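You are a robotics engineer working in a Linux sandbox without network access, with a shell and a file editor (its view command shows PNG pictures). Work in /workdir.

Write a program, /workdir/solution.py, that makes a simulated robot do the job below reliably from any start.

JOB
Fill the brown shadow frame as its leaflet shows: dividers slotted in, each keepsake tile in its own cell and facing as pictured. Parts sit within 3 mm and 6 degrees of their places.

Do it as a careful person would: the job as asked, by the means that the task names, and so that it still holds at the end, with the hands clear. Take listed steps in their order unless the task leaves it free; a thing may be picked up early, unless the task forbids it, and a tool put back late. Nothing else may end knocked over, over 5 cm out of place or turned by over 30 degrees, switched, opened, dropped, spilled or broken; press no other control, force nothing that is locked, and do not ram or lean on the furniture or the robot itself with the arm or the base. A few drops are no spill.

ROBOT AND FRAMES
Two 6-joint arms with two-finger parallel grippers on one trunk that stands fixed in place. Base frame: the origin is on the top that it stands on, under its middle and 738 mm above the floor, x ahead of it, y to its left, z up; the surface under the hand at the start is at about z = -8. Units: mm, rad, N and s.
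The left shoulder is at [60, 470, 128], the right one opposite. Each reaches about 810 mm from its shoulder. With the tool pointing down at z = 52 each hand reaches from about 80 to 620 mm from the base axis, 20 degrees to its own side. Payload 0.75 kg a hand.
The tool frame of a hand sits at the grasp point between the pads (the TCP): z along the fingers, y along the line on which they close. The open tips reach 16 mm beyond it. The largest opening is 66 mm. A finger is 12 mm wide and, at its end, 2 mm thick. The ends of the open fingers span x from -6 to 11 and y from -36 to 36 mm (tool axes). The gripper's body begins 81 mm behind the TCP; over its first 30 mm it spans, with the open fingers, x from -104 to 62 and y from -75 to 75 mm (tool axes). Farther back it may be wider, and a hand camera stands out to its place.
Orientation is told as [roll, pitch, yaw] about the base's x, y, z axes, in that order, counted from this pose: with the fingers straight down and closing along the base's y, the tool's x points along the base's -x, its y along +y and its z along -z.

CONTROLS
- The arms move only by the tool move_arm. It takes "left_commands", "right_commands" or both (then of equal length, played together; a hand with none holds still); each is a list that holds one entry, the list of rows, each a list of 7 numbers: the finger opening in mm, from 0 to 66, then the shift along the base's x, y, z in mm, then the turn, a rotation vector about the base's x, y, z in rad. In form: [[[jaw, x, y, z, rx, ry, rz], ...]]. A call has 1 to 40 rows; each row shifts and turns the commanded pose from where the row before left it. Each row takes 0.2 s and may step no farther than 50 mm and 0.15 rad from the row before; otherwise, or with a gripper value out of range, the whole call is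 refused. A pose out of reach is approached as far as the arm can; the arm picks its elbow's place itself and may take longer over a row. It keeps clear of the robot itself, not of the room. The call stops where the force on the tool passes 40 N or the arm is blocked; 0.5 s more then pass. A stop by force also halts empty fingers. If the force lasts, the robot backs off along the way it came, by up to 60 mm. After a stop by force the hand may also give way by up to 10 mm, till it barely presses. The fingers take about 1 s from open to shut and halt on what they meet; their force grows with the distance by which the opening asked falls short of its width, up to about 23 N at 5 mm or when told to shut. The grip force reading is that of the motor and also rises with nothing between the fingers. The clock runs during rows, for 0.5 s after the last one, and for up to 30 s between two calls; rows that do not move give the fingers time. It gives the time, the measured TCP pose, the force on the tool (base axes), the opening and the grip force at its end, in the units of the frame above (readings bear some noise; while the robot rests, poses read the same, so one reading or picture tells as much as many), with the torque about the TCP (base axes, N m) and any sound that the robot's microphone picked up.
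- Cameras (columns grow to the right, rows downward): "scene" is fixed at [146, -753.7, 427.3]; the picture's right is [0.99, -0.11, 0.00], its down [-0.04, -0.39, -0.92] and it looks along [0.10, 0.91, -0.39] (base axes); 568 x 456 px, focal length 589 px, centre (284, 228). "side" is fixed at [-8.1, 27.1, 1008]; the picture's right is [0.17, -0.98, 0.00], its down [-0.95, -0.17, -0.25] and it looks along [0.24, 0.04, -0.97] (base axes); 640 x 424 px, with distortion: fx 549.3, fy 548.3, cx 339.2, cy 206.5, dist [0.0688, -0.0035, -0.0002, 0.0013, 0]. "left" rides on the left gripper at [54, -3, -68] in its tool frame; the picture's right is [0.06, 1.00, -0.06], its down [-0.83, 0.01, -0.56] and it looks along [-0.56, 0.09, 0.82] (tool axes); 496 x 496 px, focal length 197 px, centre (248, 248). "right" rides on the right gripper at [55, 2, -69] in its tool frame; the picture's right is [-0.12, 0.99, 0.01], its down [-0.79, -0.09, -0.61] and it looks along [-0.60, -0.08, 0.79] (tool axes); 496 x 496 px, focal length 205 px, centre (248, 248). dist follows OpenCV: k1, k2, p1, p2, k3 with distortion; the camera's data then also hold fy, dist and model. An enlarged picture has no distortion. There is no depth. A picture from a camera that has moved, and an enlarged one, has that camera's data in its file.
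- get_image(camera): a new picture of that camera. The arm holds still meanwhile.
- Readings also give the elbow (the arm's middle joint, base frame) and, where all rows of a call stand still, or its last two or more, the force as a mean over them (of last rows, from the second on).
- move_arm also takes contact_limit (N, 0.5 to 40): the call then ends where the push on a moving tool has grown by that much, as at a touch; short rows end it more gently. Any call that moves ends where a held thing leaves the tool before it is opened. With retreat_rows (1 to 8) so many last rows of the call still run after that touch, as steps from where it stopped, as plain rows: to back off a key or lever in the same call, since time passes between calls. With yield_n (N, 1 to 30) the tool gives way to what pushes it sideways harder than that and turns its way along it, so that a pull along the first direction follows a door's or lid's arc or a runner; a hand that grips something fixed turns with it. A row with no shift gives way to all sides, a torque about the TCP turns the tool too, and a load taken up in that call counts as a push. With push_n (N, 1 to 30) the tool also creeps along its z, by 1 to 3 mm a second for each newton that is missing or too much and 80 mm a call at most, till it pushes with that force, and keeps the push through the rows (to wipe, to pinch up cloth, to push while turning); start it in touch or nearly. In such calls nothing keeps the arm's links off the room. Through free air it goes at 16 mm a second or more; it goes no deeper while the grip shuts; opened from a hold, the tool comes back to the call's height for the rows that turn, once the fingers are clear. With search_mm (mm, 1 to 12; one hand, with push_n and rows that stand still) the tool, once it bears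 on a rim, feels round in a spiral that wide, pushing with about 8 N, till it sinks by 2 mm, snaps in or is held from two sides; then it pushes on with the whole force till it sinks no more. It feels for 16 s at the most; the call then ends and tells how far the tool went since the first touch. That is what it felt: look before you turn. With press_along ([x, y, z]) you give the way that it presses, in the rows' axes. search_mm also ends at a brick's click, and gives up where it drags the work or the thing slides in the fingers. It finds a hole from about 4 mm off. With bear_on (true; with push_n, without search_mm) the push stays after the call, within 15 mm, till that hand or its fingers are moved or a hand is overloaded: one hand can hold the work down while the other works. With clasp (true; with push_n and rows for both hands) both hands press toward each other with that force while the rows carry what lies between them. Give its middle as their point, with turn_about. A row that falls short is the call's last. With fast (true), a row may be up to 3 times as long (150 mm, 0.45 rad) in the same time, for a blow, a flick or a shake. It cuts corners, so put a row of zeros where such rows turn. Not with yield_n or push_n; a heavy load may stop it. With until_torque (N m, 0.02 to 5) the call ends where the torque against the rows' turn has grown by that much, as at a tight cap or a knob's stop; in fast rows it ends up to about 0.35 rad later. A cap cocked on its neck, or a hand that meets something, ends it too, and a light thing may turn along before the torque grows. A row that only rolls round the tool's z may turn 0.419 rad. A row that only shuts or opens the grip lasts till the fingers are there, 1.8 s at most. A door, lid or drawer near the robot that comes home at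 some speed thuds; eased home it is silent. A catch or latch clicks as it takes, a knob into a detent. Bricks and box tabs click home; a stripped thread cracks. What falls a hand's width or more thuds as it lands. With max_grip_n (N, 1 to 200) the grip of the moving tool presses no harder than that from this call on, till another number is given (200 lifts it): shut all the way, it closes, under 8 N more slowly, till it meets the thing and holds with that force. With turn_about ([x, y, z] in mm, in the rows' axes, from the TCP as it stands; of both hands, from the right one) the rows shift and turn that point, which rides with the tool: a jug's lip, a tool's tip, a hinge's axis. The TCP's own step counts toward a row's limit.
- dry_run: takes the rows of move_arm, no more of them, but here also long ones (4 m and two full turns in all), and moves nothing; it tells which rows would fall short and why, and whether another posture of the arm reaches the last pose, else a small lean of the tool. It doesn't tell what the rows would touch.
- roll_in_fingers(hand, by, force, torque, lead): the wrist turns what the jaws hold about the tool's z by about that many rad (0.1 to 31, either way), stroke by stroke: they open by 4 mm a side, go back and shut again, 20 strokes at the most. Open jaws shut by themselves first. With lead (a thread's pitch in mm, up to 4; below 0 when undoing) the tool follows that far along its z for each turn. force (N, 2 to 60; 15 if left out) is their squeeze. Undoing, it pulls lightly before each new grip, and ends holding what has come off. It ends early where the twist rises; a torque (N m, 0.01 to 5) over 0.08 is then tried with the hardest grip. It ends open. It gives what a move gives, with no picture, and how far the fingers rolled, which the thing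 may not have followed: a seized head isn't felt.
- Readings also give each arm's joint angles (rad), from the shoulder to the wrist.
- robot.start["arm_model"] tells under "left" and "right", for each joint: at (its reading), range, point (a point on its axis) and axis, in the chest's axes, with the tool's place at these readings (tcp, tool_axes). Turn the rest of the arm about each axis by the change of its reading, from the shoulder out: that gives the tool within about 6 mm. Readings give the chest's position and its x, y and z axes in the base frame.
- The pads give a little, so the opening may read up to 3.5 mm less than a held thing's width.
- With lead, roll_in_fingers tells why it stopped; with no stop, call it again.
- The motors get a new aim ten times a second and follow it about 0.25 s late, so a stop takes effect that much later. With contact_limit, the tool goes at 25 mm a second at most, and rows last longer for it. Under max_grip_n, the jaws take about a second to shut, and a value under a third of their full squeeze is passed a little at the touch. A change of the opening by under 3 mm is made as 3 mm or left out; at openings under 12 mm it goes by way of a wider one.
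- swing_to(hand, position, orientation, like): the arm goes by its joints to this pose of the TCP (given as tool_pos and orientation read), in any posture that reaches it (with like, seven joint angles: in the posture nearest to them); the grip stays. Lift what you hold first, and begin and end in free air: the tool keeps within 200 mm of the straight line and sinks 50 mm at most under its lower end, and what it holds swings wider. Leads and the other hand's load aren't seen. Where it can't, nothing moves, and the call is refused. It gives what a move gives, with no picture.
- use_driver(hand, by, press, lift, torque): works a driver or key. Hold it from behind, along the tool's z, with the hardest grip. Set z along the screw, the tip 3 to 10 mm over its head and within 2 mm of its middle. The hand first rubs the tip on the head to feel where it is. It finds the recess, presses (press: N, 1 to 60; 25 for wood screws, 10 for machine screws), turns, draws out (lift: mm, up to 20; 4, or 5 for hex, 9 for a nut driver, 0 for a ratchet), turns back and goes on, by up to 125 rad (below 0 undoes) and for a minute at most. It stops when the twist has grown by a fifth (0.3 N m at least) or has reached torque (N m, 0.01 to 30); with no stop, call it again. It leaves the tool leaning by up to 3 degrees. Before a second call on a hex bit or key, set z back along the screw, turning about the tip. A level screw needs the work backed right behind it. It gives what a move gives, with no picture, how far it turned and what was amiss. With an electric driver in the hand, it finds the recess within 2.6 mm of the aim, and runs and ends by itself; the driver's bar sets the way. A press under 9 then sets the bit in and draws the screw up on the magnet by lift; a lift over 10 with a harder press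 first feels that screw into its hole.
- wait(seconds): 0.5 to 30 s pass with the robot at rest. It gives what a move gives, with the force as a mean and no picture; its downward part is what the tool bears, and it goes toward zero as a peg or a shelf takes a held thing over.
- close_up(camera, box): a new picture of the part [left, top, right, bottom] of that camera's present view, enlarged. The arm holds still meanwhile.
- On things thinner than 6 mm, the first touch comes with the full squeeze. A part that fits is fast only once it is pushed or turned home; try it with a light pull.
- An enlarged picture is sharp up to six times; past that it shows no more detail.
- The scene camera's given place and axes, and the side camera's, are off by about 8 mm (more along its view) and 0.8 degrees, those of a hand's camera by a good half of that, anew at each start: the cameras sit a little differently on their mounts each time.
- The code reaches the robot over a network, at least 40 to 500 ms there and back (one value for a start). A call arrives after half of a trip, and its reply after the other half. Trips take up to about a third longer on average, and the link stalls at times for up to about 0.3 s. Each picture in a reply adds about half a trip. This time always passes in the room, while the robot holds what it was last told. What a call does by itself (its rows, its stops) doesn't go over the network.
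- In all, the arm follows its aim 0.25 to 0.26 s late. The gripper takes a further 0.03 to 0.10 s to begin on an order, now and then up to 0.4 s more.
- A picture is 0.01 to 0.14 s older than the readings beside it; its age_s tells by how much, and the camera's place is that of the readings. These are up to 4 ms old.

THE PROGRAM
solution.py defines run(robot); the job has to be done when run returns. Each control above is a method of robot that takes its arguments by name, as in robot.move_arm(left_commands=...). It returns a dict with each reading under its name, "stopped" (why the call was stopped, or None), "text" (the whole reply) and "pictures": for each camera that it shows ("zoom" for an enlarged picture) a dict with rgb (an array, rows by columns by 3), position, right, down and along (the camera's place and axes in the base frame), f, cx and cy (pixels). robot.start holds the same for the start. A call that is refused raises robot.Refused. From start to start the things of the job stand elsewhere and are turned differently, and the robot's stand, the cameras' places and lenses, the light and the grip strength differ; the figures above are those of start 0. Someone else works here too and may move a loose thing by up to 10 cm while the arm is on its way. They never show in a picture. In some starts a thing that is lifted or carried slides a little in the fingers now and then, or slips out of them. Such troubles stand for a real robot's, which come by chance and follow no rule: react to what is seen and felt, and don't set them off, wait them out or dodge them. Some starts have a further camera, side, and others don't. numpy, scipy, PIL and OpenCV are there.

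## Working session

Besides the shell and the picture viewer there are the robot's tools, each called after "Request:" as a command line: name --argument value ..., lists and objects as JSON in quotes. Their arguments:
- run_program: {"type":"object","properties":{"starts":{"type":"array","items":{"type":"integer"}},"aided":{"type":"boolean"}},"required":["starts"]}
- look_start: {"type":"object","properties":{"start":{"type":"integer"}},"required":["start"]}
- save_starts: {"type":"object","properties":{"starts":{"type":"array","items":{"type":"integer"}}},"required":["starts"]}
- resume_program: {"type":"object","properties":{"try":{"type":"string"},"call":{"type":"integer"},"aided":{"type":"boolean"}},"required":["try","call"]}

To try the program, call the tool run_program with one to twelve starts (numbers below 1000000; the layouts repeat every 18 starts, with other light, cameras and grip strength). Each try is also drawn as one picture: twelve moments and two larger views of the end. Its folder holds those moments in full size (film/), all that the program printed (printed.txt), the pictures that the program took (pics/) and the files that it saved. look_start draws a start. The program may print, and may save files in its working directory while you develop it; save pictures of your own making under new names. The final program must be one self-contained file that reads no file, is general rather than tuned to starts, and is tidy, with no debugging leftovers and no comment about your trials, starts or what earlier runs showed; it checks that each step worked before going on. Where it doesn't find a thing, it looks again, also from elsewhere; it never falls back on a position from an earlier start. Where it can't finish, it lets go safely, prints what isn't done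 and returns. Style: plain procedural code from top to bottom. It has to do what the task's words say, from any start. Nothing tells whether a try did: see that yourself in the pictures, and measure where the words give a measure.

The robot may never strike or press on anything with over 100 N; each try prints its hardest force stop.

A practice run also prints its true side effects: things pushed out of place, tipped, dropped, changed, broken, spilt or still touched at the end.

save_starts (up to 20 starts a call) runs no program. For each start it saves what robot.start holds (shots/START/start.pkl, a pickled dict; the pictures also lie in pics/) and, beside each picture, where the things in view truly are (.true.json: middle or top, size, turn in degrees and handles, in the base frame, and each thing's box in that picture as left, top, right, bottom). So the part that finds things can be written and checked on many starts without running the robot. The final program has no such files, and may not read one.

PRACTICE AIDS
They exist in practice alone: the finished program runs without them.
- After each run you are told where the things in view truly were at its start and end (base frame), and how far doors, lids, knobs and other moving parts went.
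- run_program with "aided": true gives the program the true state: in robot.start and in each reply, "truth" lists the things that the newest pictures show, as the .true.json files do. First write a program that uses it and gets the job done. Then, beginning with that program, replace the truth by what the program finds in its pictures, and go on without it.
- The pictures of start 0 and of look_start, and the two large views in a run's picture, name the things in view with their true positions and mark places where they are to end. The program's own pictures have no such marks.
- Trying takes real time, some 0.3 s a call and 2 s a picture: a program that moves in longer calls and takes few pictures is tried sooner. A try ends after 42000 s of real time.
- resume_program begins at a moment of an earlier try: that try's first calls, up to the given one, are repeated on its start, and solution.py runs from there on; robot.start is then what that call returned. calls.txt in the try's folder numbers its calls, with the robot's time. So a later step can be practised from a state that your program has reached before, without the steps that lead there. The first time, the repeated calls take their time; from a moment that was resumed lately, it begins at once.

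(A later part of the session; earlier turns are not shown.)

```bash
cd /workdir && cat src/90_main.py
```

```text
# ---------------------------------------------------------------- the job

# Of several parts of a kind, the one whose state comes first here is taken first.
STATES = ["astray", "free", "slotted", "jammed", "flat"]


def make_world(robot):
    left, right = make_arm(robot, "left"), make_arm(robot, "right")
    left["other"], right["other"] = right, left
    return dict(arms=dict(left=left, right=right), holding={}, gap=35, table=-5.0, scale=1.0, frame=None, stand=None,
                leaflet=None, plan=None, loose=[], built=[], stuck=[], tried=[], surveys=0)


def get_bearings(world):
    """Find the frame, read the leaflet, and see where the stand and the tiles are. Tells whether all that worked."""
    for _ in range(4):
        views = survey(world) if world["frame"] else find_frame(world)
        if not views:
            continue
        if not world["plan"]:
            world["leaflet"] = find_leaflet(world, views)
            world["plan"] = world["leaflet"] and read_leaflet(world)
        world["stand"] = world["plan"] and find_stand(world, views)
        if world["stand"]:
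            world["loose"] = [tile for kind in BASE_COLOURS for tile in spot_tile(world, views, kind)[:1]]
            return True
    return False


def steps_of(world):
    """What goes where, in the leaflet's order. A part that is the same both ways round has two seats."""
    steps = [("long", shift(0, side * GROOVE_Y, FLOOR)) for side in (-1, 1)]
    steps += [("short", shift(side * GROOVE_X, 0, FLOOR) @ spin(0, 0, QUARTER)) for side in (-1, 1)]
    steps += [(kind, reading["seat"]) for kind, reading in world["plan"].items()]
    steps = [(kind, pose(seat[:3, :3], seat[:3, 3] * world["scale"])) for kind, seat in steps]
    return [(kind, [seat, seat @ HALF_TURN] if kind in ("long", "short", "spool") else [seat]) for kind, seat in steps]


def empty_hands(world):
    """Put what the hands still hold on the bare table. A divider that may be upside down is leant over, to lie flat."""
    for move in list(world["holding"].values()):
        if has_snapped(move):
            move.update(shut=move["arm"]["opening"], posture=spin(0.5 * (move["posture"][2, 2] < 0.1), 0, 0) @ move["posture"])
        if not holds(move):
            held_part(move)
        park(world, move["arm"]["other"])
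        set_down(world, move, [place @ move["posture"] for place in free_places(world, move["part"])])


def plan_passing(world, part, places):
    """The grips of both hands for passing a flat divider to the one that then reaches one of these places, or None."""
    options = [option for arm in world["arms"].values() for option in grip_options(world, part, [arm])[:3]]
    plans = ((giving, plan_taking(world, giving, places)) for giving in sorted(options, key=lambda option: option["cost"]))
    return next((plan for plan in plans if plan[1]), None)


def stand_up(world, part, places):
    """Pass a flat divider to the other hand; one that is hemmed in or leans is only lifted. Gives a move to its seat, or None."""
    level = abs(part["pose"][2, 2]) < 0.15 and not on_stand(world, part)
    direct = level and plan_passing(world, part, places)
    passing = level and (direct or plan_passing(world, part, free_places(world, part)[:8]))
    if passing:
        return passing[1] if pick(world, passing[0]) and hand_over(world, *passing) and direct else None
    part["sure"] = False
    for option in sorted(grip_options(world, part), key=lambda option: option["cost"] + abs(option["grip"][0, 3]) / 12)[:1]:
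        pick(world, option)
    return None


def clear_stand(world):
    """Move a divider that stands free on the stand, where a jolt would tip it, to the table. Tells whether there was one."""
    for part in world["loose"]:
        places = [world["frame"]["pose"] @ seat for kind, seats in steps_of(world) if kind == part["kind"] for seat in seats]
        if on_stand(world, part) and state_of(world, part) == "free" and relay(world, grip_options(world, part), places, 6):
            return True
    return False


def fetch(world, kind, seats):
    """Get a part of this kind into a hand that can reach its seat. Gives that move, or None if it takes another go."""
    parts = find_dividers(world, kind) if kind in HALF_LENGTH else find_tile(world, kind)
    places = [world["frame"]["pose"] @ seat for seat in seats]
    dump(world, (kind, seats, parts))  # DEV
    state = min((state_of(world, part) for part in parts), key=STATES.index, default=None)
    parts = [part for part in parts if state_of(world, part) == state]
    if not parts or (state in ("slotted", "jammed") and clear_stand(world)):
        return None
    strokes = [stroke for part in parts if state == "jammed" for stroke in plan_strokes(world, part)]
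    if strokes:
        loosen(world, min(strokes, key=lambda stroke: stroke["cost"]))
        return None
    if is_flat(parts[0]):
        return stand_up(world, parts[0], places)
    options = [option for part in parts if not is_flat(part) for option in grip_options(world, part)]
    move = best_move(world, options, places)
    cost = move["cost"] if move else np.inf
    awkward = options and cost > (min(option["cost"] for option in options) + 6 if kind in HALF_LENGTH else 2)
    if awkward and relay(world, options, places, min(4, cost - 1.5)):
        return None
    return move if move and pick(world, move) else None


def put_in(world, kind, seats):
    """Bring a part of this kind to its seat, trying again in other ways till it is seen to sit there."""
    world["tried"] = []
    for _ in range(16):
        move = fetch(world, kind, seats)
        if move:
            move["seat"] = inv(world["frame"]["pose"]) @ move["place"]
            if insert(world, move):
                let_go(world, move)
        empty_hands(world)
        for part in [part for part in world["loose"] if part["kind"] == kind and lies_over(middle_of(part), world["frame"], 0)]:
            seat = min(seats, key=lambda seat: norm(difference(world["frame"]["pose"] @ seat, part["pose"])[3:]))
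            if is_seated(world, look_into_frame(world), part, seat):
                build_in(world, part, seat)
                return True
    return False


def run(robot):
    world = make_world(robot)
    undone = ["long", "long", "short", "short"] + list(BASE_COLOURS)
    try:
        if get_bearings(world):
            for kind, seats in steps_of(world):
                if not put_in(world, kind, seats):
                    break
            for kind in still_seated(world):
                undone.remove(kind)
        else:
            print("The frame, its leaflet or the dividers' stand could not be made out.")
    except robot.Refused as refusal:
        print("The robot refused a call:", refusal)
    empty_hands(world)
    for arm in 2 * list(world["arms"].values()):
        park(world, arm)
    names = [kind + (" divider" if kind in HALF_LENGTH else " tile") for kind in undone]
    print("Not in the frame: " + ", ".join(names) + "." if names else "The frame is filled as its leaflet shows.")
    summary()  # DEV
```

```bash
cd /workdir && cat src/10_geometry.py src/20_arm.py src/60_moves.py
```

```text
"""Fill the shadow frame as its leaflet shows.

The hand cameras find the frame, and each arm is calibrated on it. The leaflet is read, then the long dividers, the
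short dividers and the tiles go in. Every part is measured by fitting a model of its edges to pictures: before it is
gripped, in the fingers, over its seat and after it is let go. Units: mm, rad, N.
"""
import itertools

import cv2
import numpy as np
from scipy.optimize import least_squares, linear_sum_assignment
from scipy.spatial.transform import Rotation

# ---------------------------------------------------------------- geometry

DOWN = np.diag([-1.0, 1.0, -1.0])
inv = np.linalg.inv
norm = np.linalg.norm


def rot(vector):
    return cv2.Rodrigues(np.asarray(vector, float))[0]


def rotvec(matrix):
    return Rotation.from_matrix(matrix).as_rotvec()


def pose(turn, place):
    result = np.eye(4)
    result[:3, :3] = turn
    result[:3, 3] = place
    return result


def shift(x, y, z):
    return pose(np.eye(3), (x, y, z))


def spin(x, y, z):
    return pose(rot((x, y, z)), (0, 0, 0))


def apply(transform, points):
    return np.asarray(points, float) @ transform[:3, :3].T + transform[:3, 3]


def difference(goal, now):
    """The shift and the turn that lead from one pose to another."""
    return np.r_[goal[:3, 3] - now[:3, 3], rotvec(goal[:3, :3] @ now[:3, :3].T)]


def nudged(transform, step, pivot):
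    turn = rot(step[3:6])
    return pose(turn, pivot - turn @ pivot + step[:3]) @ transform


def yaw_of(transform):
    return np.arctan2(transform[1, 0], transform[0, 0])


def lean_of(transform):
    return np.arccos(np.clip(transform[2, 2], -1, 1))


def wrapped(angle):
    return (angle + np.pi) % (2 * np.pi) - np.pi


def unit(vector):
    return vector / (norm(vector, axis=-1, keepdims=True) + 1e-12)


def grid(*axes):
    return np.array(list(itertools.product(*axes)), float)


def pointing_down(x, y, z, yaw):
    return pose(rot((0, 0, yaw)) @ DOWN, (x, y, z))
# ---------------------------------------------------------------- arms

JOINTS = [0, 1, 3, 4, 5, 6]
OPEN, WALL_Y = 66.0, 582.0
SLACK = np.array([0.004, 0.011, 0.008, 0.003, 0.003, 0.006])
STIFFNESS = np.repeat((220e3, 40e3), 3)
# The hand as balls in the tool's frame: x, y, z and radius.
HAND = np.array([(3, 0, 4, 12), (0, 0, -22, 20), (0, 45, -45, 22), (0, -45, -45, 22), (0, 0, -65, 28), (0, 55, -90, 25),
                 (0, -55, -90, 25), (54, 0, -78, 22), (-75, 0, -108, 35), (0, 0, -130, 45), (0, 0, -200, 45)])


def camera_pose(picture):
    axes = np.c_[picture["right"], picture["down"], picture["along"]]
    return pose(Rotation.from_matrix(axes).as_matrix(), picture["position"])


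def make_arm(robot, name):
    """All that is known of one arm. "q" are its joints as read, "aim" as commanded; read plus "offset" is true."""
    start = robot.start
    model = start["arm_model"][name]
    chest = pose(Rotation.from_matrix(np.transpose(start["chest axes"])).as_matrix(), start["chest position"])
    home = chest @ pose(Rotation.from_matrix(np.transpose(model["tool_axes"])).as_matrix(), model["tcp"])
    lens = start["pictures"].get(name) or robot.get_image(camera=name)["pictures"][name]
    arm = dict(robot=robot, name=name, side=1 if name == "left" else -1, home=home, lens=lens,
               zero=np.array(model["at"])[JOINTS], range=np.array(model["range"])[JOINTS],
               points=apply(chest, model["point"])[JOINTS], axes=unit(np.array(model["axis"])[JOINTS] @ chest[:3, :3].T),
               told_mount=inv(home) @ camera_pose(lens), offset=np.zeros(6), jaw=OPEN)
    arm["mount"] = arm["told_mount"]
    take_reading(arm, start)
    reset_aim(arm)
    return arm


def forward(arm, q):
    """The tool's pose at these joint angles, its Jacobian, and the places of the joints."""
    chain = np.eye(4)
    points, axes = np.zeros((2, 6, 3))
    for j, (point, axis) in enumerate(zip(arm["points"], arm["axes"])):
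        points[j], axes[j] = apply(chain, point), chain[:3, :3] @ axis
        turn = rot(axis * (q[j] - arm["zero"][j]))
        chain = chain @ pose(turn, point - turn @ point)
    tool = chain @ arm["home"]
    return tool, np.c_[np.cross(axes, tool[:3, 3] - points), axes].T, points


def inverse(arm, goal, q):
    for _ in range(25):
        tool, jacobian, _ = forward(arm, q)
        step = np.linalg.lstsq(jacobian, difference(goal, tool), rcond=None)[0]
        q = q + step * min(1, 0.4 / (np.abs(step).max() + 1e-12))
        if np.abs(step).max() < 1e-6:
            break
    return q


def elbow_room(arm, q):
    """How far the elbow, swinging round to here, stays from the left base plate's outer side, where a wall may begin."""
    swing = min(q[0], np.pi / 2)
    return WALL_Y - arm["points"][0, 1] - (25 - 300 * np.sin(q[1])) * np.sin(swing) - 25 * abs(np.cos(swing))


def joints_for(arm, goal):
    """The read joint angles that truly bring the tool to a pose, or None where that is not comfortably in reach."""
    out = apply(goal, (0, 0, -200)) - arm["points"][1]
    q = np.array([np.arctan2(out[1], out[0]) * arm["axes"][0, 2], 0.1, 1.6, 0.0, 1.44, 0.0])
    q[5] = wrapped(yaw_of(goal) - yaw_of(forward(arm, q)[0])) * np.sign(forward(arm, q)[1][5, 5])
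    q = wrapped(inverse(arm, goal, q))
    reached = np.abs(difference(goal, forward(arm, q)[0])).max() < 1e-3 and q[2] > 0.5 and q[4] > 0.2
    q = q - arm["offset"]
    inside = np.all(q > arm["range"][:, 0] + 0.1) and np.all(q < arm["range"][:, 1] - 0.1)
    return q if reached and inside and elbow_room(arm, q) > 0 else None


def tool_pose(arm):
    return forward(arm, arm["q"] + arm["offset"])[0]


def balls(arm, q):
    """The hand and the links as balls in the base frame."""
    tool, _, joints = forward(arm, q + arm["offset"])
    links = np.linspace(joints[[1, 2]], joints[[2, 4]], 7).reshape(-1, 3)
    return np.vstack([np.c_[apply(tool, HAND[:, :3]), HAND[:, 3]], np.c_[links, np.full(len(links), 45)]])


def take_reading(arm, reply):
    name = arm["name"]
    turn = Rotation.from_euler("xyz", reply[name + "_orientation"]).as_matrix() @ DOWN
    arm["q"] = inverse(arm, pose(turn, reply[name + "_tool_pos"]), np.array(reply[name + "_joint angles"])[JOINTS])
    arm["opening"] = reply[name + "_opening"]
    arm["force"], arm["torque"] = np.array(reply[name + "_force"]), 1000 * np.array(reply[name + "_torque"])


def reset_aim(arm):
    """Count further rows from where the arm now stands, as the robot does after a stop."""
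    arm.update(aim=arm["q"], command=forward(arm, arm["q"])[0], sag=np.zeros(6))


def rows_through(arm, aims):
    """The rows that lead through these joint angles, and the pose they end at. The robot rounds rows, so this does too."""
    rows, command = [], arm["command"]
    for q in aims:
        step = difference(forward(arm, q)[0], command)
        step /= max(1, norm(step[:3]) / 49, norm(step[3:]) / 0.148)
        step = np.r_[step[:3].round(1), step[3:].round(4)]
        rows.append([float(arm["jaw"])] + step.tolist())
        command = nudged(command, step, command[:3, 3])
    return {arm["name"] + "_commands": [rows]}, command


def send(arm, aims, **options):
    """Command a list of joint angles. Tells whether all of them were played."""
    for first in range(0, len(aims), 40):
        part = aims[first:first + 40]
        rows, command = rows_through(arm, part)
        if np.abs(part[-1] - arm["aim"]).max() > 0.15 and "would fall short" in arm["robot"].dry_run(**rows)["text"]:
            log("DRY", arm["robot"].dry_run(**rows)["text"][:300])  # DEV
            reset_aim(arm)
            return False
        reply = arm["robot"].move_arm(**rows, **options)
        for each in (arm, arm["other"]):
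            take_reading(each, reply)
        arm["aim"], arm["command"] = part[-1], command
        if "heard" in reply["text"]: log("HEARD", reply["text"].split("heard")[1][:60])  # DEV
        if reply["stopped"] or "out of reach" in reply["text"]:
            log("STOP", reply["stopped"], [l for l in reply["text"].split("\n") if "out of reach" in l])  # DEV
            for each in (arm, arm["other"]):
                reset_aim(each)
            return False
    return True


def line_of_joints(arm, q_from, q_to, pace):
    """Joint angles, one set a row, that carry the tool along a straight line and ease in and out."""
    a, b = (forward(arm, q + arm["offset"])[0] for q in (q_from, q_to))
    marks = [forward(arm, q)[0] for q in np.linspace(q_from, q_to, 9)]
    turn = 8 * max(norm(difference(v, u)[3:]) for u, v in zip(marks, marks[1:]))
    speeds = np.r_[0.4, np.ones(int(max(norm(b[:3, 3] - a[:3, 3]) / pace, turn / 0.12))), 0.6, 0.3, 0.1]
    line = []
    for part in np.cumsum(speeds) / speeds.sum():
        q = q_from + (q_to - q_from) * part + arm["offset"]
        goal = pose(forward(arm, q)[0][:3, :3], a[:3, 3] + (b[:3, 3] - a[:3, 3]) * part)
        line.append(inverse(arm, goal, q) - arm["offset"])
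    return line


def aims_along(arm, q_to, pace):
    """Aims for a straight way: each joint is led by its sag, and by its friction's slack in the way that it turns."""
    line = np.array([arm["q"]] + line_of_joints(arm, arm["q"], q_to, pace))
    ways = np.clip((line[1:] - line[np.maximum(np.arange(len(line) - 1) - 3, 0)]) / 0.004, -1, 1)
    return list(line[1:] + arm["sag"] + ways * SLACK), ways[-1]


def glide(arm, goal, pace=30):
    """Move straight to a pose through free air."""
    q_to = joints_for(arm, goal)
    if q_to is None:
        return False
    aims, ways = aims_along(arm, q_to, pace)
    done = send(arm, aims + aims[-1:])
    arm["sag"] += done * 0.7 * np.abs(ways) * np.clip(q_to - arm["q"], -0.03, 0.03)
    return done


def descent(arm, goal, drop):
    """The joint angles at a pose and a drop above it, and the way that each joint last turns on coming down."""
    q_to, q_up = (inverse(arm, shift(0, 0, z) @ goal, arm["q"] + arm["offset"]) - arm["offset"] for z in (0, drop))
    return q_to, q_up, np.where(q_to - q_up > -2e-4 * drop, 1, -1)


def lower(arm, goal, shake=0.0):
    """Go on down to a pose just below; shake (rad) rocks the arm meanwhile, to work a part loose that sticks."""
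    q_to, _, ways = descent(arm, goal, 8)
    count = int(norm(difference(goal, tool_pose(arm))[:3]) / 2.5) + 2
    aims = list(np.linspace(arm["aim"], q_to + arm["sag"] + ways * SLACK, count + 1)[1:])
    for k in range(16 * (shake > 0)):
        rocking = np.sin(k * np.array([0.9, 0, 0, 1.3, 1.7, 0.7])) * (SLACK + shake * np.array([0.5, 0, 0, 0.5, 1.5, 2]))
        aims.append(q_to + arm["sag"] + ways * SLACK * (0, 1, 1, 0, 0, 0) + rocking)
    return send(arm, aims + [aims[count - 1]])


def settle(arm, goal, points, within, tries):
    """Bring points that ride with the tool to where they are with the tool at its goal, sideways and in height.

    The hand comes down in the same way each time, so that friction leaves the same miss, which is learnt.
    """
    q_to, q_up, ways = descent(arm, goal, 8)
    for n in range(tries):
        rise, _ = aims_along(arm, q_up, 30)
        back = q_up + arm["sag"] - ways * (SLACK + 0.003)
        down = q_up + np.outer((0, 0.3, 0.6, 0.8, 0.93, 1, 1), q_to - q_up) + arm["sag"] + ways * SLACK
        if not send(arm, rise[:-2] + [back, back] + list(down)):
            return False
        miss = np.abs(apply(tool_pose(arm), points) - apply(goal, points))
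        STEPS.append((arm["name"], n, q_to - arm["q"], d6(tool_pose(arm), goal), miss.max(0)))  # DEV
        if norm(miss[:, :2], axis=1).max() < within[0] and miss[:, 2].max() < within[1]:
            return True
        arm["sag"] += max(0.35, 0.85 / (n + 1) ** 0.6) * np.clip(q_to - arm["q"], -0.03, 0.03)
    return False


def bear_down(arm, goal, point, force):
    """Go to a pose, and lead each joint by as much as it gives when a point of the hand presses down with this force."""
    q = inverse(arm, goal, arm["q"] + arm["offset"]) - arm["offset"]
    load = np.r_[0, 0, -force, np.cross(point - goal[:3, 3], (0, 0, -force))]
    return send(arm, [q + arm["sag"] + load @ forward(arm, q)[1] / STIFFNESS] * 3)


def relax(arm):
    """Take the lead out of each joint till the hand bears on nothing, so that it doesn't spring aside when it comes free."""
    lead = -np.r_[arm["force"], arm["torque"]] @ forward(arm, arm["q"])[1] / STIFFNESS
    return send(arm, list(np.linspace(arm["aim"], arm["aim"] - lead, 20)))


def set_jaw(arm, opening, **options):
    arm["jaw"] = float(np.clip(opening, 0, OPEN))
    return send(arm, [arm["aim"]] * 4, **options)
# ---------------------------------------------------------------- moving clear of things

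STANDS = np.array([(0, 0, 10, 55), (0, 0, 60, 42)] + [(-10 - 0.42 * h, 0, 100 + h, 24 + 0.2 * h) for h in range(0, 420, 30)]
                  + [(60, y, z, r) for y in (-470, 470) for z, r in ((30, 100), (120, 83))])


def clearance(world, tool):
    """How far the hand, as a set of balls, stays from the robot's own stands and from the leaflet."""
    points = apply(tool, HAND[:, :3])
    gaps = (norm(points[:, None] - STANDS[:, :3], axis=2) - STANDS[:, 3]).min(1)
    if world.get("leaflet"):
        local = apply(inv(world["leaflet"]["pose"] @ SHEET), points)
        outside = np.c_[np.abs(local[:, :2]) - SHEET_HALF - 12, local[:, 2]]
        gaps = np.minimum(gaps, norm(np.maximum(outside, 0), axis=1))
    return (gaps - HAND[:, 3]).min()


def raised(arm, tool, height):
    """The pose at that height or above, moved out from the shoulder or in toward it as far as the arm needs."""
    outward = unit((tool[:3, 3] - arm["points"][1]) * (1, 1, 0))
    for out in (0, 20, -20, 40, -40, 60, 90, 120):
        goal = shift(*(out * outward + (0, 0, max(0, height - tool[2, 3])))) @ tool
        if joints_for(arm, goal) is not None:
            return goal
    return tool


def gap_between(some, others):
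    return (norm(some[:, None, :3] - others[:, :3], axis=2) - some[:, 3:] - others[:, 3]).min()


def arm_room(world, arm, q):
    """What is left of the margins round an arm: to the stands, the leaflet, the wall and the other arm."""
    gap = gap_between(balls(arm, q), balls(arm["other"], arm["other"]["q"]))
    return min(clearance(world, forward(arm, q + arm["offset"])[0]), elbow_room(arm, q) + 12, gap - world["gap"])


def route_room(world, arm, route):
    joints = [arm["q"]] + [joints_for(arm, goal) for goal in route]
    if any(q is None for q in joints):
        return -np.inf
    return min(arm_room(world, arm, q) for a, b in zip(joints, joints[1:]) for q in line_of_joints(arm, a, b, 25))


def travel(world, arm, goal):
    """Rise above the things on the table, go across, by a detour if need be, and come down to the goal."""
    now, height = tool_pose(arm), world["table"] + 105
    up = [raised(arm, now, height)] if now[2, 3] < height - 10 else []
    down = [raised(arm, goal, height)] if goal[2, 3] < height - 10 else []
    detours = [[pointing_down(x, y * arm["side"], z, 0)] for x, y, z in ((210, 170, height), (230, 200, 250))]
    for detour in [[]] + detours:
        route = up + detour + down + [goal]
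        if route_room(world, arm, route) > min(3, arm_room(world, arm, arm["q"]) - 3):
            return all(glide(arm, stop) for stop in route)
    log("no route", arm["name"], now[:3, 3], goal[:3, 3])  # DEV
    return False


def clear_view(world, arm):
    """Have empty fingers open wide on the next move, out of the camera's way."""
    if arm["name"] not in world["holding"]:
        arm["jaw"] = OPEN


def park(world, arm):
    goal = pointing_down(300, 370 * arm["side"], 275, 0)
    clear_view(world, arm)
    return norm(difference(goal, tool_pose(arm))[:3]) < 30 or travel(world, arm, goal)


def visit(world, points, offset, margin=12, arms=None, alone=True):
    """Bring a camera as near as may be to an offset from these points, and take their picture. None if no hand can."""
    target, steps = points.mean(0), (0, -40, 40, -85, 85, -135, 135, -200, 200)
    options = [(arm, target + offset + step) for arm in arms or world["arms"].values() for step in grid(steps, steps, (0, 70))]
    options.sort(key=lambda option: norm(option[1] - target - offset) + 0.2 * norm(option[1] - option[0]["command"][:3, 3]))
    goals = ((arm, facing(arm, eye, target, 0, np.ptp(points[:, 0]) / 2)) for arm, eye in options if eye[1] * arm["side"] > -70)
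    goals = ((arm, goal) for arm, goal in goals if clearance(world, goal) > 15 and joints_for(arm, goal) is not None)
    for arm, goal in itertools.islice(goals, 20):
        clear_view(world, arm)
        if (not alone or park(world, arm["other"])) and travel(world, arm, goal):
            return look(arm, points, margin)
    return None
```

```bash
cd /workdir && cat src/30_shapes.py src/65_finding.py
```

```text
# ---------------------------------------------------------------- shapes
# A shape is a list of prisms. Sizes are those of a kit whose frame is 184 mm long; the kit's scale is measured.

TABLE, WALNUT, LINING, BIRCH, OAK = (135, 152, 162), (135, 92, 62), (205, 188, 150), (225, 212, 185), (170, 130, 80)
FINGER, PAPER = (22, 28, 32), (230, 230, 220)


def rectangle(x0, x1, y0, y1):
    return np.array([[x0, y0], [x1, y0], [x1, y1], [x0, y1]], float)


def arc(x, y, radius, first=0.0, last=2 * np.pi, count=20):
    angles = np.linspace(first, last, count, endpoint=False)
    return np.c_[x + radius * np.cos(angles), y + radius * np.sin(angles)]


def prism(loops, low, high, cap, side=None, frame=np.eye(4), pitch=1.5):
    """Outlines drawn out along z. "edges" holds points on its edges, each with the edge's direction."""
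    start, end, before = (np.vstack([np.roll(loop, k, 0) for loop in loops]) for k in (0, -1, 1))
    sharp = (unit(end - start) * unit(start - before)).sum(1) < 0.7
    lines = [(np.r_[a, z], np.r_[b, z]) for a, b in zip(start, end) for z in (low, high) if z == high or high - low > 1]
    lines += [(np.r_[a, low], np.r_[a, high]) for a in start[sharp] if high - low > 1]
    edges = []
    for a, b in lines:
        count = max(2, int(norm(b - a) / pitch + 0.37))
        edges += [np.r_[a + (b - a) * (k + 0.5) / count, unit(b - a)] for k in range(count)]
    return {"from": start, "to": end, "z": (low, high), "cap": cap, "side": side or cap, "frame": frame,
            "edges": np.c_[apply(frame, np.array(edges)[:, :3]), np.array(edges)[:, 3:] @ frame[:3, :3].T]}


FILM = 1e-5
ON_EDGE = spin(np.pi / 2, 0, 0)
HALF_TURN = spin(0, 0, np.pi)
RIM, FLOOR, GROOVE_X, GROOVE_Y, DOT_PITCH = 26.6, 5.1, 28.5, 22.5, (9.5, 15.4)
HALF_LENGTH, DIVIDER_HEIGHT, STAND_HEIGHT = {"long": 86.4, "short": 68.4}, 21.9, 8.0
SLOT_X, SLOT_PITCH, BASE_HEIGHT = 55.0, 40.0, 12.0
BASE_COLOURS = {"spool": (55, 135, 120), "heart": (70, 120, 50), "truck": (185, 145, 30), "star": (42, 68, 118),
                "photo": (200, 130, 125)}
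TILE_HEIGHTS = {"spool": 41.0, "heart": 34.0, "truck": 35.5, "star": 34.0, "photo": 34.0}


def frame_shape():
    x, y, steps = 84.2, 66.2, ((-2.2, 0), (-2.2, 2.8), (2.2, 2.8), (2.2, 0))
    half = [(-x, -y)] + [(g + a, -y - b) for g in (-GROOVE_X, GROOVE_X) for a, b in steps]
    half += [(x, -y)] + [(x + b, g + a) for g in (-GROOVE_Y, GROOVE_Y) for a, b in steps]
    inside = np.vstack([half, np.negative(half)])
    return [prism([rectangle(-91.85, 91.85, -73.87, 73.87), inside], 0, RIM, WALNUT, pitch=2.0),
            prism([inside], FLOOR, FLOOR + FILM, LINING, pitch=2.0)]


def divider_shape(kind):
    """A long divider is notched from above, a short one from below."""
    end, notch, top = HALF_LENGTH[kind], GROOVE_X if kind == "long" else GROOVE_Y, DIVIDER_HEIGHT
    steps = ((2.1, top), (2.1, top / 2), (-2.1, top / 2), (-2.1, top))
    outline = np.array([(-end, top), (-end, 0), (end, 0), (end, top)] + [(g + a, z) for g in (notch, -notch) for a, z in steps])
    return [prism([outline if kind == "long" else outline * (1, -1) + (0, top)], -1.5, 1.5, BIRCH, frame=ON_EDGE)]


def stand_shape():
    blocks = [rectangle(x - 8, x + 8, y + aside - 3.3, y + aside + 3.3)
              for x, y, aside in grid((-SLOT_X, SLOT_X), SLOT_PITCH * np.arange(-1.5, 2), (-5.5, 5.5))]
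    return [prism([rectangle(-70, 70, -80, 80)], 0, STAND_HEIGHT, OAK), prism(blocks, STAND_HEIGHT, 16, OAK, pitch=5.0)]


def tile_shape(kind):
    low, top = BASE_HEIGHT, TILE_HEIGHTS[kind]
    shape = [prism([rectangle(-26.2, 26.2, -20.2, 20.2)], 0, low, BASE_COLOURS[kind])]
    if kind == "spool":
        shape += [prism([arc(0, 0, 11)], z, z + 3.2, (200, 160, 120)) for z in (low, top - 3.2)]
        shape += [prism([arc(0, 0, 9.9)], low + 3.2, top - 3.2, (140, 45, 50))]
    elif kind == "heart":
        lobe = arc(7.5, 5.8, 7.85, -0.8, 3.0, 11)
        shape += [prism([np.vstack([(0, -12.4), lobe, (0, 7.3), lobe[::-1] * (-1, 1)])], low, top, (185, 60, 60))]
    elif kind == "star":
        points = arc(0, 0, 1, 0.5 * np.pi, 2.5 * np.pi, 10) * np.array([16.4, 9.75] * 5)[:, None]
        shape += [prism([points - (0, 1.45)], low, top, (205, 165, 60))]
    elif kind == "photo":
        shape += [prism([rectangle(-16.85, 16.85, -12.85, 12.85)], low, top, (215, 215, 210), (190, 145, 105)),
                  prism([rectangle(-15.7, 15.7, -11.7, 11.7)], top, top + FILM, (80, 80, 80))]
    else:
        shape += [prism([rectangle(-21.8, 21.8, -8.65, 8.65)], 17, 26.6, (50, 65, 100)),
                  prism([rectangle(-9.7, 6.8, -8.65, 8.65)], 26.6, top, (50, 65, 100)),
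                  prism([rectangle(8.9, 20.4, -7.2, 7.2)], 26.6, 26.6 + FILM, (40, 40, 42)),
                  prism([arc(x, low + 5.9, 5.9, count=10) for x in (-13.6, 13.6)], -9.6, 9.6, (30, 30, 30), frame=ON_EDGE)]
    return shape


SHEET, SHEET_HALF = spin(np.pi / 3, 0, 0) @ shift(0, 146, 0), np.array([202.0, 146.0])
PLAN, PLAN_SCALE = SHEET @ shift(146, -85, 0), 0.475


def plan_shape():
    """The leaflet's picture of the filled frame from above, in the frame's own size."""
    return [prism([rectangle(-91.85, 91.85, -73.87, 73.87)], -FILM, 0, (85, 50, 38)),
            prism([rectangle(-83.5, 83.5, -65.5, 65.5)], 0, FILM, (135, 130, 110))]


def leaflet_shape(top):
    """The leaning sheet, up to a height on it, with its last row of drawings as patches; the last one is the plan."""
    (x, y), drawing = SHEET_HALF, np.array([(-42, -15), (22, -36), (44, 12), (-22, 36)])
    return [prism([rectangle(-x, x, -y, top)], -FILM, 0, PAPER, frame=SHEET, pitch=6.0),
            prism([drawing - (292, 0), drawing - (195, 0)], 0, FILM, (165, 150, 130), frame=PLAN, pitch=9.0),
            prism([drawing - (97, 0), rectangle(-43.5, 43.5, -35, 35)], 0, FILM, (115, 100, 80), frame=PLAN, pitch=3.0)]


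PAD_X, TIP_Z = 3.7, 16.0


def finger_points(opening, side, back):
    """A finger's inner front, outer front and inner rear corner, so far back from its tip, in the tool's frame."""
    inner, front = opening / 2 - 0.1 + 0.1 * back, PAD_X + 5 + 0.195 * back
    return np.array([(front, side * inner, TIP_Z - back), (front, side * (inner + 1.7 + 0.34 * back), TIP_Z - back),
                     (PAD_X - 5 - 0.365 * back, side * inner, TIP_Z - back)])


def fingers_shape(opening):
    shape = []
    for side, other in itertools.product((-1, 1), (1, 2)):
        tip, root = finger_points(opening, side, 0), finger_points(opening, side, 30)
        u, v = unit(tip[other] - tip[0]), unit(root[0] - tip[0])
        face = pose(np.c_[u, v, np.cross(u, v)], tip[0])
        outline = apply(inv(face), [tip[0], tip[other], root[other], root[0]])[:, :2]
        shape.append(prism([outline], 0, FILM, FINGER, frame=face, pitch=1.0))
    return shape


SHAPES = {"frame": frame_shape(), "stand": stand_shape(), "plan": plan_shape(), "leaflet": leaflet_shape(SHEET_HALF[1]),
          "leaflet foot": leaflet_shape(-35), **{kind: divider_shape(kind) for kind in HALF_LENGTH},
          **{kind: tile_shape(kind) for kind in BASE_COLOURS}}


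def make_thing(kind, where, scale):
    return dict(kind=kind, shape=SHAPES[kind], pose=where, scale=scale)


def backdrop(where, colour):
    """A wide plain surface."""
    return dict(shape=[prism([rectangle(-400, 400, -400, 400)], -0.2, -0.1, colour, pitch=400)], pose=where, scale=1.0)
# ---------------------------------------------------------------- finding the things

ON_TABLE = (4, 4, 1.5, 0.006, 0.006, 0.06)
CELL = np.array([57.1, 45.1])
TABLE_PLACES = grid(np.linspace(50, 490, 4), np.linspace(-370, 370, 6))
TWELVE_TURNS = np.arange(12) * np.pi / 12
SURVEY = [(270, 190, 420, 200), (200, 190, 260, 270), (140, 190, 90, 200), (190, 150, 230, 0)]
USUAL_POSTURES = [(STAND_HEIGHT, False), (0, False), (0, True)]
ALL_POSTURES = USUAL_POSTURES + [(STAND_HEIGHT, True), (16, True), (RIM, True)]


def others_of(world, thing):
    return [other for other in [world["frame"], world["stand"]] + world["loose"] if other and other is not thing]


def lies_over(point, thing, margin):
    """Whether a point lies over the frame or the stand, or within a margin round it."""
    half = corners(dict(thing, pose=np.eye(4))).max(0)
    return bool(np.all(np.abs(apply(inv(thing["pose"]), point))[:2] < half[:2] + margin))


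def square_round(point, half):
    return point + half * grid((-1, 1), (-1, 1), (0,))


def survey(world):
    """Pictures of the whole table from both hands, from other places each time."""
    views, change = [], world["surveys"] % 3
    world["surveys"] += 1
    for arm, (x, y, target_x, target_y) in itertools.product(world["arms"].values(), SURVEY):
        eye = np.array([x + 8 * change, (y - 45 * change) * arm["side"], 370 - 15 * change])
        goal = facing(arm, eye, (target_x, target_y * arm["side"], 0), 0, 130 * (target_x < x))
        if park(world, arm["other"]) and travel(world, arm, goal):
            views.append(look(arm))
    return views


def find_frame(world):
    """Find the frame and calibrate the arms on it. Gives the survey's views as calibrated, or None."""
    views = survey(world)
    for guess in spot(views, make_thing("frame", shift(0, 0, world["table"]), 1.0), TABLE_PLACES, TWELVE_TURNS, 7):
        view = visit(world, square_round(guess["pose"][:3, 3], 150), (-30, 0, 340))
        found = view and locate([view], guess, [], np.repeat((20, 0.08), 3), 60, 0.25)
        log("frame", guess["likeness"], found and found["score"])  # DEV
        if found and found["score"] > 0.7 and found["count"] > 300:
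            world["frame"] = calibrate(world, dict(guess, pose=levelled(world, found["pose"])))
            break
    if not world["frame"]:
        return None
    world["table"], world["scale"] = world["frame"]["pose"][2, 3], world["frame"]["scale"]
    for view in views:
        arm = world["arms"][view["arm"]]
        view["pose"] = forward(arm, view["q"] + arm["offset"])[0] @ arm["mount"]
    return views


def levelled(world, where):
    return shift(*where[:2, 3], world["table"]) @ spin(0, 0, yaw_of(where))


def relocate(world, thing, arms=None):
    """Measure the frame or the stand anew; it may have been pushed aside."""
    for offset in ((-20, 0, 330), (-70, 70, 330), (-70, -70, 330)):
        view = visit(world, square_round(thing["pose"][:3, 3], 190), offset, arms=arms)
        guess = dict(thing, pose=levelled(world, thing["pose"]))
        for guess in distinct(scan(view, guess, [], 120, np.linspace(-0.9, 0.9, 15), 5), 3) if view else []:
            found = locate([view], guess, [], ON_TABLE, 10, 0.1)
            log("relocate", thing["kind"], view["n"], guess["likeness"], found["score"], d6(found["pose"], thing["pose"]))  # DEV
            if found["score"] > 0.5 and found["count"] > 150:
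                thing["pose"] = found["pose"]
                return True
    return False


def find_stand(world, views):
    stand = make_thing("stand", shift(0, 0, world["table"]), world["scale"])
    return next((guess for guess in spot(views, stand, TABLE_PLACES, TWELVE_TURNS, 7) if relocate(world, guess)), None)


def find_leaflet(world, views):
    foot = make_thing("leaflet foot", shift(0, 0, world["table"]), 1.0)
    guesses = spot(views, foot, grid((330, 470), np.linspace(-220, 370, 5)), np.linspace(-2.3, -0.8, 16), 7)
    fits = [locate(views, make_thing("leaflet", guess["pose"], 1.0), [], (15, 15, 2, 0.01, 0.01, 0.1), 45, 0.1) for guess in guesses]
    log("leaflet", [round(found["score"], 2) for found in fits])  # DEV
    return max((found for found in fits if found["score"] > 0.25), key=lambda found: found["score"], default=None)


def tile_top(kind):
    """A grid of points on a tile as seen from straight above, and their colours."""
    eye = np.array([0, 0, 1e5])
    ways = unit(grid(np.arange(-24, 24.1, 0.5), np.arange(-18, 18.1, 0.5), (0,)) - eye)
    depth, colour = cast([make_thing(kind, np.eye(4), 1.0)], eye, ways)
    return (eye + ways * depth[:, None]).reshape(97, 73, 3), colour.reshape(97, 73, 3)


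def same_way(first, second, points):
    """Above 0 where the keepsake faces the same way in two pictures of a tile's top, below 0 where it is turned round."""
    keepsake = np.maximum(points, points[::-1, ::-1])[..., 2] > BASE_HEIGHT + 1
    inner = cv2.erode(keepsake.astype(np.uint8), np.ones((7, 7))) > 0
    a, b = (cv2.GaussianBlur(tones(picture) - tones(picture[::-1, ::-1]), (0, 0), 2) for picture in (first, second))
    return float(unit(a[inner].ravel()) @ unit(b[inner].ravel()))


def read_plan(view, plan):
    """Each tile's place in the frame and its picture, in the leaflet's order: row by row from the top."""
    def drawn(points):
        return sample(view["image"], pixels(view, apply(placement(plan), points * (1, 1, 0))))

    paper = np.median(drawn(grid(range(-80, 81, 8), (-82, 82), (0,))[None])[0], axis=0)
    seats = [shift(*(CELL * (i, j)), FLOOR) for j in (1, 0, -1) for i in (1, 0, -1)]
    costs, readings = np.zeros((len(seats), len(BASE_COLOURS))), {}
    for (row, seat), (column, kind) in itertools.product(enumerate(seats), enumerate(BASE_COLOURS)):
        points, colours = tile_top(kind)
        seat = seat @ HALF_TURN if same_way(drawn(apply(seat, points)), colours, points) < -0.1 else seat
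        picture = drawn(apply(seat, points)) * PAPER / paper
        costs[row, column] = norm(tones(picture) - tones(colours), axis=2).mean()
        readings[row, column] = kind, dict(seat=seat, picture=picture)
    chosen = linear_sum_assignment(costs)
    log("plan", costs[chosen], *[f"{readings[k][0]}{k[0]}/{yaw_of(readings[k][1]['seat']):.0f}" for k in zip(*chosen)])  # DEV
    return dict(readings[key] for key in zip(*chosen)) if costs[chosen].max() < 0.45 else None


def read_leaflet(world):
    """Look closely at the leaflet's picture from above and read it. None if it can't be made out."""
    leaflet = world["leaflet"]["pose"]
    plan = make_thing("plan", leaflet @ PLAN, PLAN_SCALE)
    paper = [backdrop(plan["pose"] @ shift(0, 0, -80), PAPER)]
    for offset in ((0, -200, 220), (70, -220, 170)):
        view = visit(world, corners(plan), leaflet[:3, :3] @ offset, 22)
        found = view and locate([view], plan, paper, (15, 15, 15, 0.1, 0.1, 0.1), 25, 0.06, plan["pose"])
        reading = found and found["score"] > 0.65 and read_plan(view, found)
        if reading:
            return reading
    return None


def spot_tile(world, views, kind):
    return spot(views, make_thing(kind, shift(0, 0, world["table"]), world["scale"]), TABLE_PLACES, TWELVE_TURNS, 2.5)


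def fit_tile(world, view, guess):
    """The tile near a guess in a close view: on the table, or level or askew on the frame or the stand."""
    fixed, place = [world["frame"], world["stand"]], guess["pose"][:3, 3]
    fits, rests = [], (0, 12, RIM) if any(lies_over(place, thing, 25) for thing in fixed) else (0,)
    for rest in rests:
        tile = dict(guess, pose=shift(*place[:2], world["table"] + rest))
        leans = [(0, 0), (0.4, 0), (-0.4, 0), (0, 0.35), (0, -0.35)] if rest == 12 else [(0, 0)]
        for tile, lean in itertools.product(distinct(scan(view, tile, [], 35, np.arange(36) * np.pi / 18, 1.5), 1), leans):
            tile = dict(tile, pose=tile["pose"] @ shift(0, 0, 18) @ spin(*lean, 0) @ shift(0, 0, -18))
            fits.append(locate([view], tile, [], (8, 8, 10, 0.2, 0.2, 0.1) if rest else ON_TABLE, 5, 0.15))
        if fits and fits[0]["score"] > 0.7:
            break
    return max(fits, key=lambda found: found["score"], default=None)


def likeliest_kind(view, tile):
    found = [scan(view, make_thing(kind, tile["pose"], tile["scale"]), [], 5, (0, np.pi), 1.5) for kind in BASE_COLOURS]
    return max(sum(found, []), key=lambda thing: thing["likeness"], default=tile)["kind"]


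def inspect_tile(world, guess):
    """The tile as measured from close by, facing as the leaflet's picture of it does. None if it isn't there."""
    points, drawn = tile_top(guess["kind"])[0], world["plan"][guess["kind"]]["picture"]
    best, surest = None, -1
    for offset in ((-50, 0, 255), (-40, 110, 240), (-40, -110, 240)):
        view = visit(world, square_round(middle_of(guess), 42), offset)
        tile = view and fit_tile(world, view, guess)
        log("tile", guess["kind"], view and view["n"], tile and (round(tile["score"], 2), tile["count"], d6(tile["pose"])))  # DEV
        if not tile or tile["score"] < 0.5 or tile["count"] < 80 or likeliest_kind(view, tile) != guess["kind"]:
            break
        ways = [tile, locate([view], dict(tile, pose=tile["pose"] @ HALF_TURN), [], ON_TABLE, 3, 0.05)]
        tops = [sample(view["image"], pixels(view, apply(placement(way), points))) for way in ways]
        merits = [3 * way["score"] + same_way(top, drawn, points) for way, top in zip(ways, tops)]
        log("  facing", np.array(merits))  # DEV
        if np.ptp(merits) > surest:
            guess = best = ways[int(np.argmax(merits))]
            surest = np.ptp(merits)
        if surest > 0.7 or guess["kind"] == "spool":
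            break
    return best


def find_tile(world, kind):
    """Look for a tile where it was last seen, then all over the table."""
    guesses = [thing for thing in world["loose"] if thing["kind"] == kind]
    world["loose"] = [thing for thing in world["loose"] if thing["kind"] != kind]
    for again in range(3):
        for guess in spot_tile(world, survey(world), kind) if again else guesses:
            tile = inspect_tile(world, make_thing(kind, guess["pose"], world["scale"]))
            if tile:
                world["loose"].append(tile)
                return [tile]
    return []


def dividers_in(world, views, place, postures):
    """The loose dividers that two views show round a place. A posture is a height to rest on, and whether flat or not."""
    scale, frame, stand, found = world["scale"], world["frame"], world["stand"], []
    seen = [divider for rest, flat in postures
            for divider in distinct(stripes(views, np.r_[place[:2], world["table"] + rest * scale], flat, scale), 6)]
    for divider in sorted(seen, key=lambda divider: -divider["likeness"]):
        starts = [divider["pose"]] + [divider["pose"] @ shift(0, 0, DIVIDER_HEIGHT * scale) @ spin(np.pi, 0, 0)] * is_flat(divider)
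        middle, lifted = middle_of(divider), divider["pose"][2, 3] > world["table"] + 4
        if is_flat(divider):
            borne = lifted == any(lies_over(middle, thing, 40 * lifted) for thing in (stand, frame))
        else:
            borne = lifted == lies_over(middle, stand, 1) and not lies_over(middle, frame, 3)
        if not borne or any(same_place(divider, other) for other in found):
            continue
        axes = shift(*middle_of(divider)) @ spin(0, 0, yaw_of(divider["pose"]))
        doubt = (4, 4, 3, 0.04, 0.04 if is_flat(divider) else 0.01, 0.05)
        if is_flat(divider) and lifted:
            starts = [axes @ spin(roll, 0, 0) @ inv(axes) @ start for start in starts for roll in (0, -0.35, 0.35)]
            doubt = (4, 4, 5, 0.15, 0.08, 0.05)
        best = max((locate(views, dict(divider, pose=start), [stand, frame] + found, doubt, (8, 2), 0.01, axes) for start in starts),
                   key=lambda fitted: fitted["score"] ** 3 * fitted["count"])
        log("  divider", best["kind"], is_flat(best), round(best["likeness"]), round(best["score"], 2), best["count"], middle_of(best))  # DEV
        if best["score"] > (0.72 if is_flat(best) else 0.55) and best["count"] > 150:
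            found.append(best)
    return found


def known_dividers(world, kind):
    return [thing for thing in world["loose"] if thing["kind"] == kind and thing["sure"]]


def find_dividers(world, kind):
    """The loose dividers of a kind. It looks where any was let go or lost; while none is known, at the stand and elsewhere."""
    lost = [middle_of(thing)[:2] for thing in world["loose"] if thing["kind"] in HALF_LENGTH and not thing["sure"]]
    if lost:
        relocate(world, world["stand"])
    places = lost + [world["stand"]["pose"][:2, 3], world["frame"]["pose"][:2, 3]] + list(grid((200, 50, 350), (340, 170, 0, -200)))
    for number, place in enumerate(places):
        if number >= len(lost) and known_dividers(world, kind):
            break
        area = square_round(np.r_[place, world["table"] + 15], 135)
        views = [visit(world, area, offset, 0) for offset in ((-70, -25, 300), (70, 25, 300))]
        if all(views):
            found = dividers_in(world, views, place, ALL_POSTURES if lost or number else USUAL_POSTURES)
            elsewhere = [thing for thing in world["loose"] if thing["kind"] in BASE_COLOURS or (
                norm(middle_of(thing)[:2] - place) > 90 and not any(same_place(thing, other) for other in found))]
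            world["loose"] = elsewhere + [dict(divider, sure=True) for divider in found]
    return known_dividers(world, kind)
```

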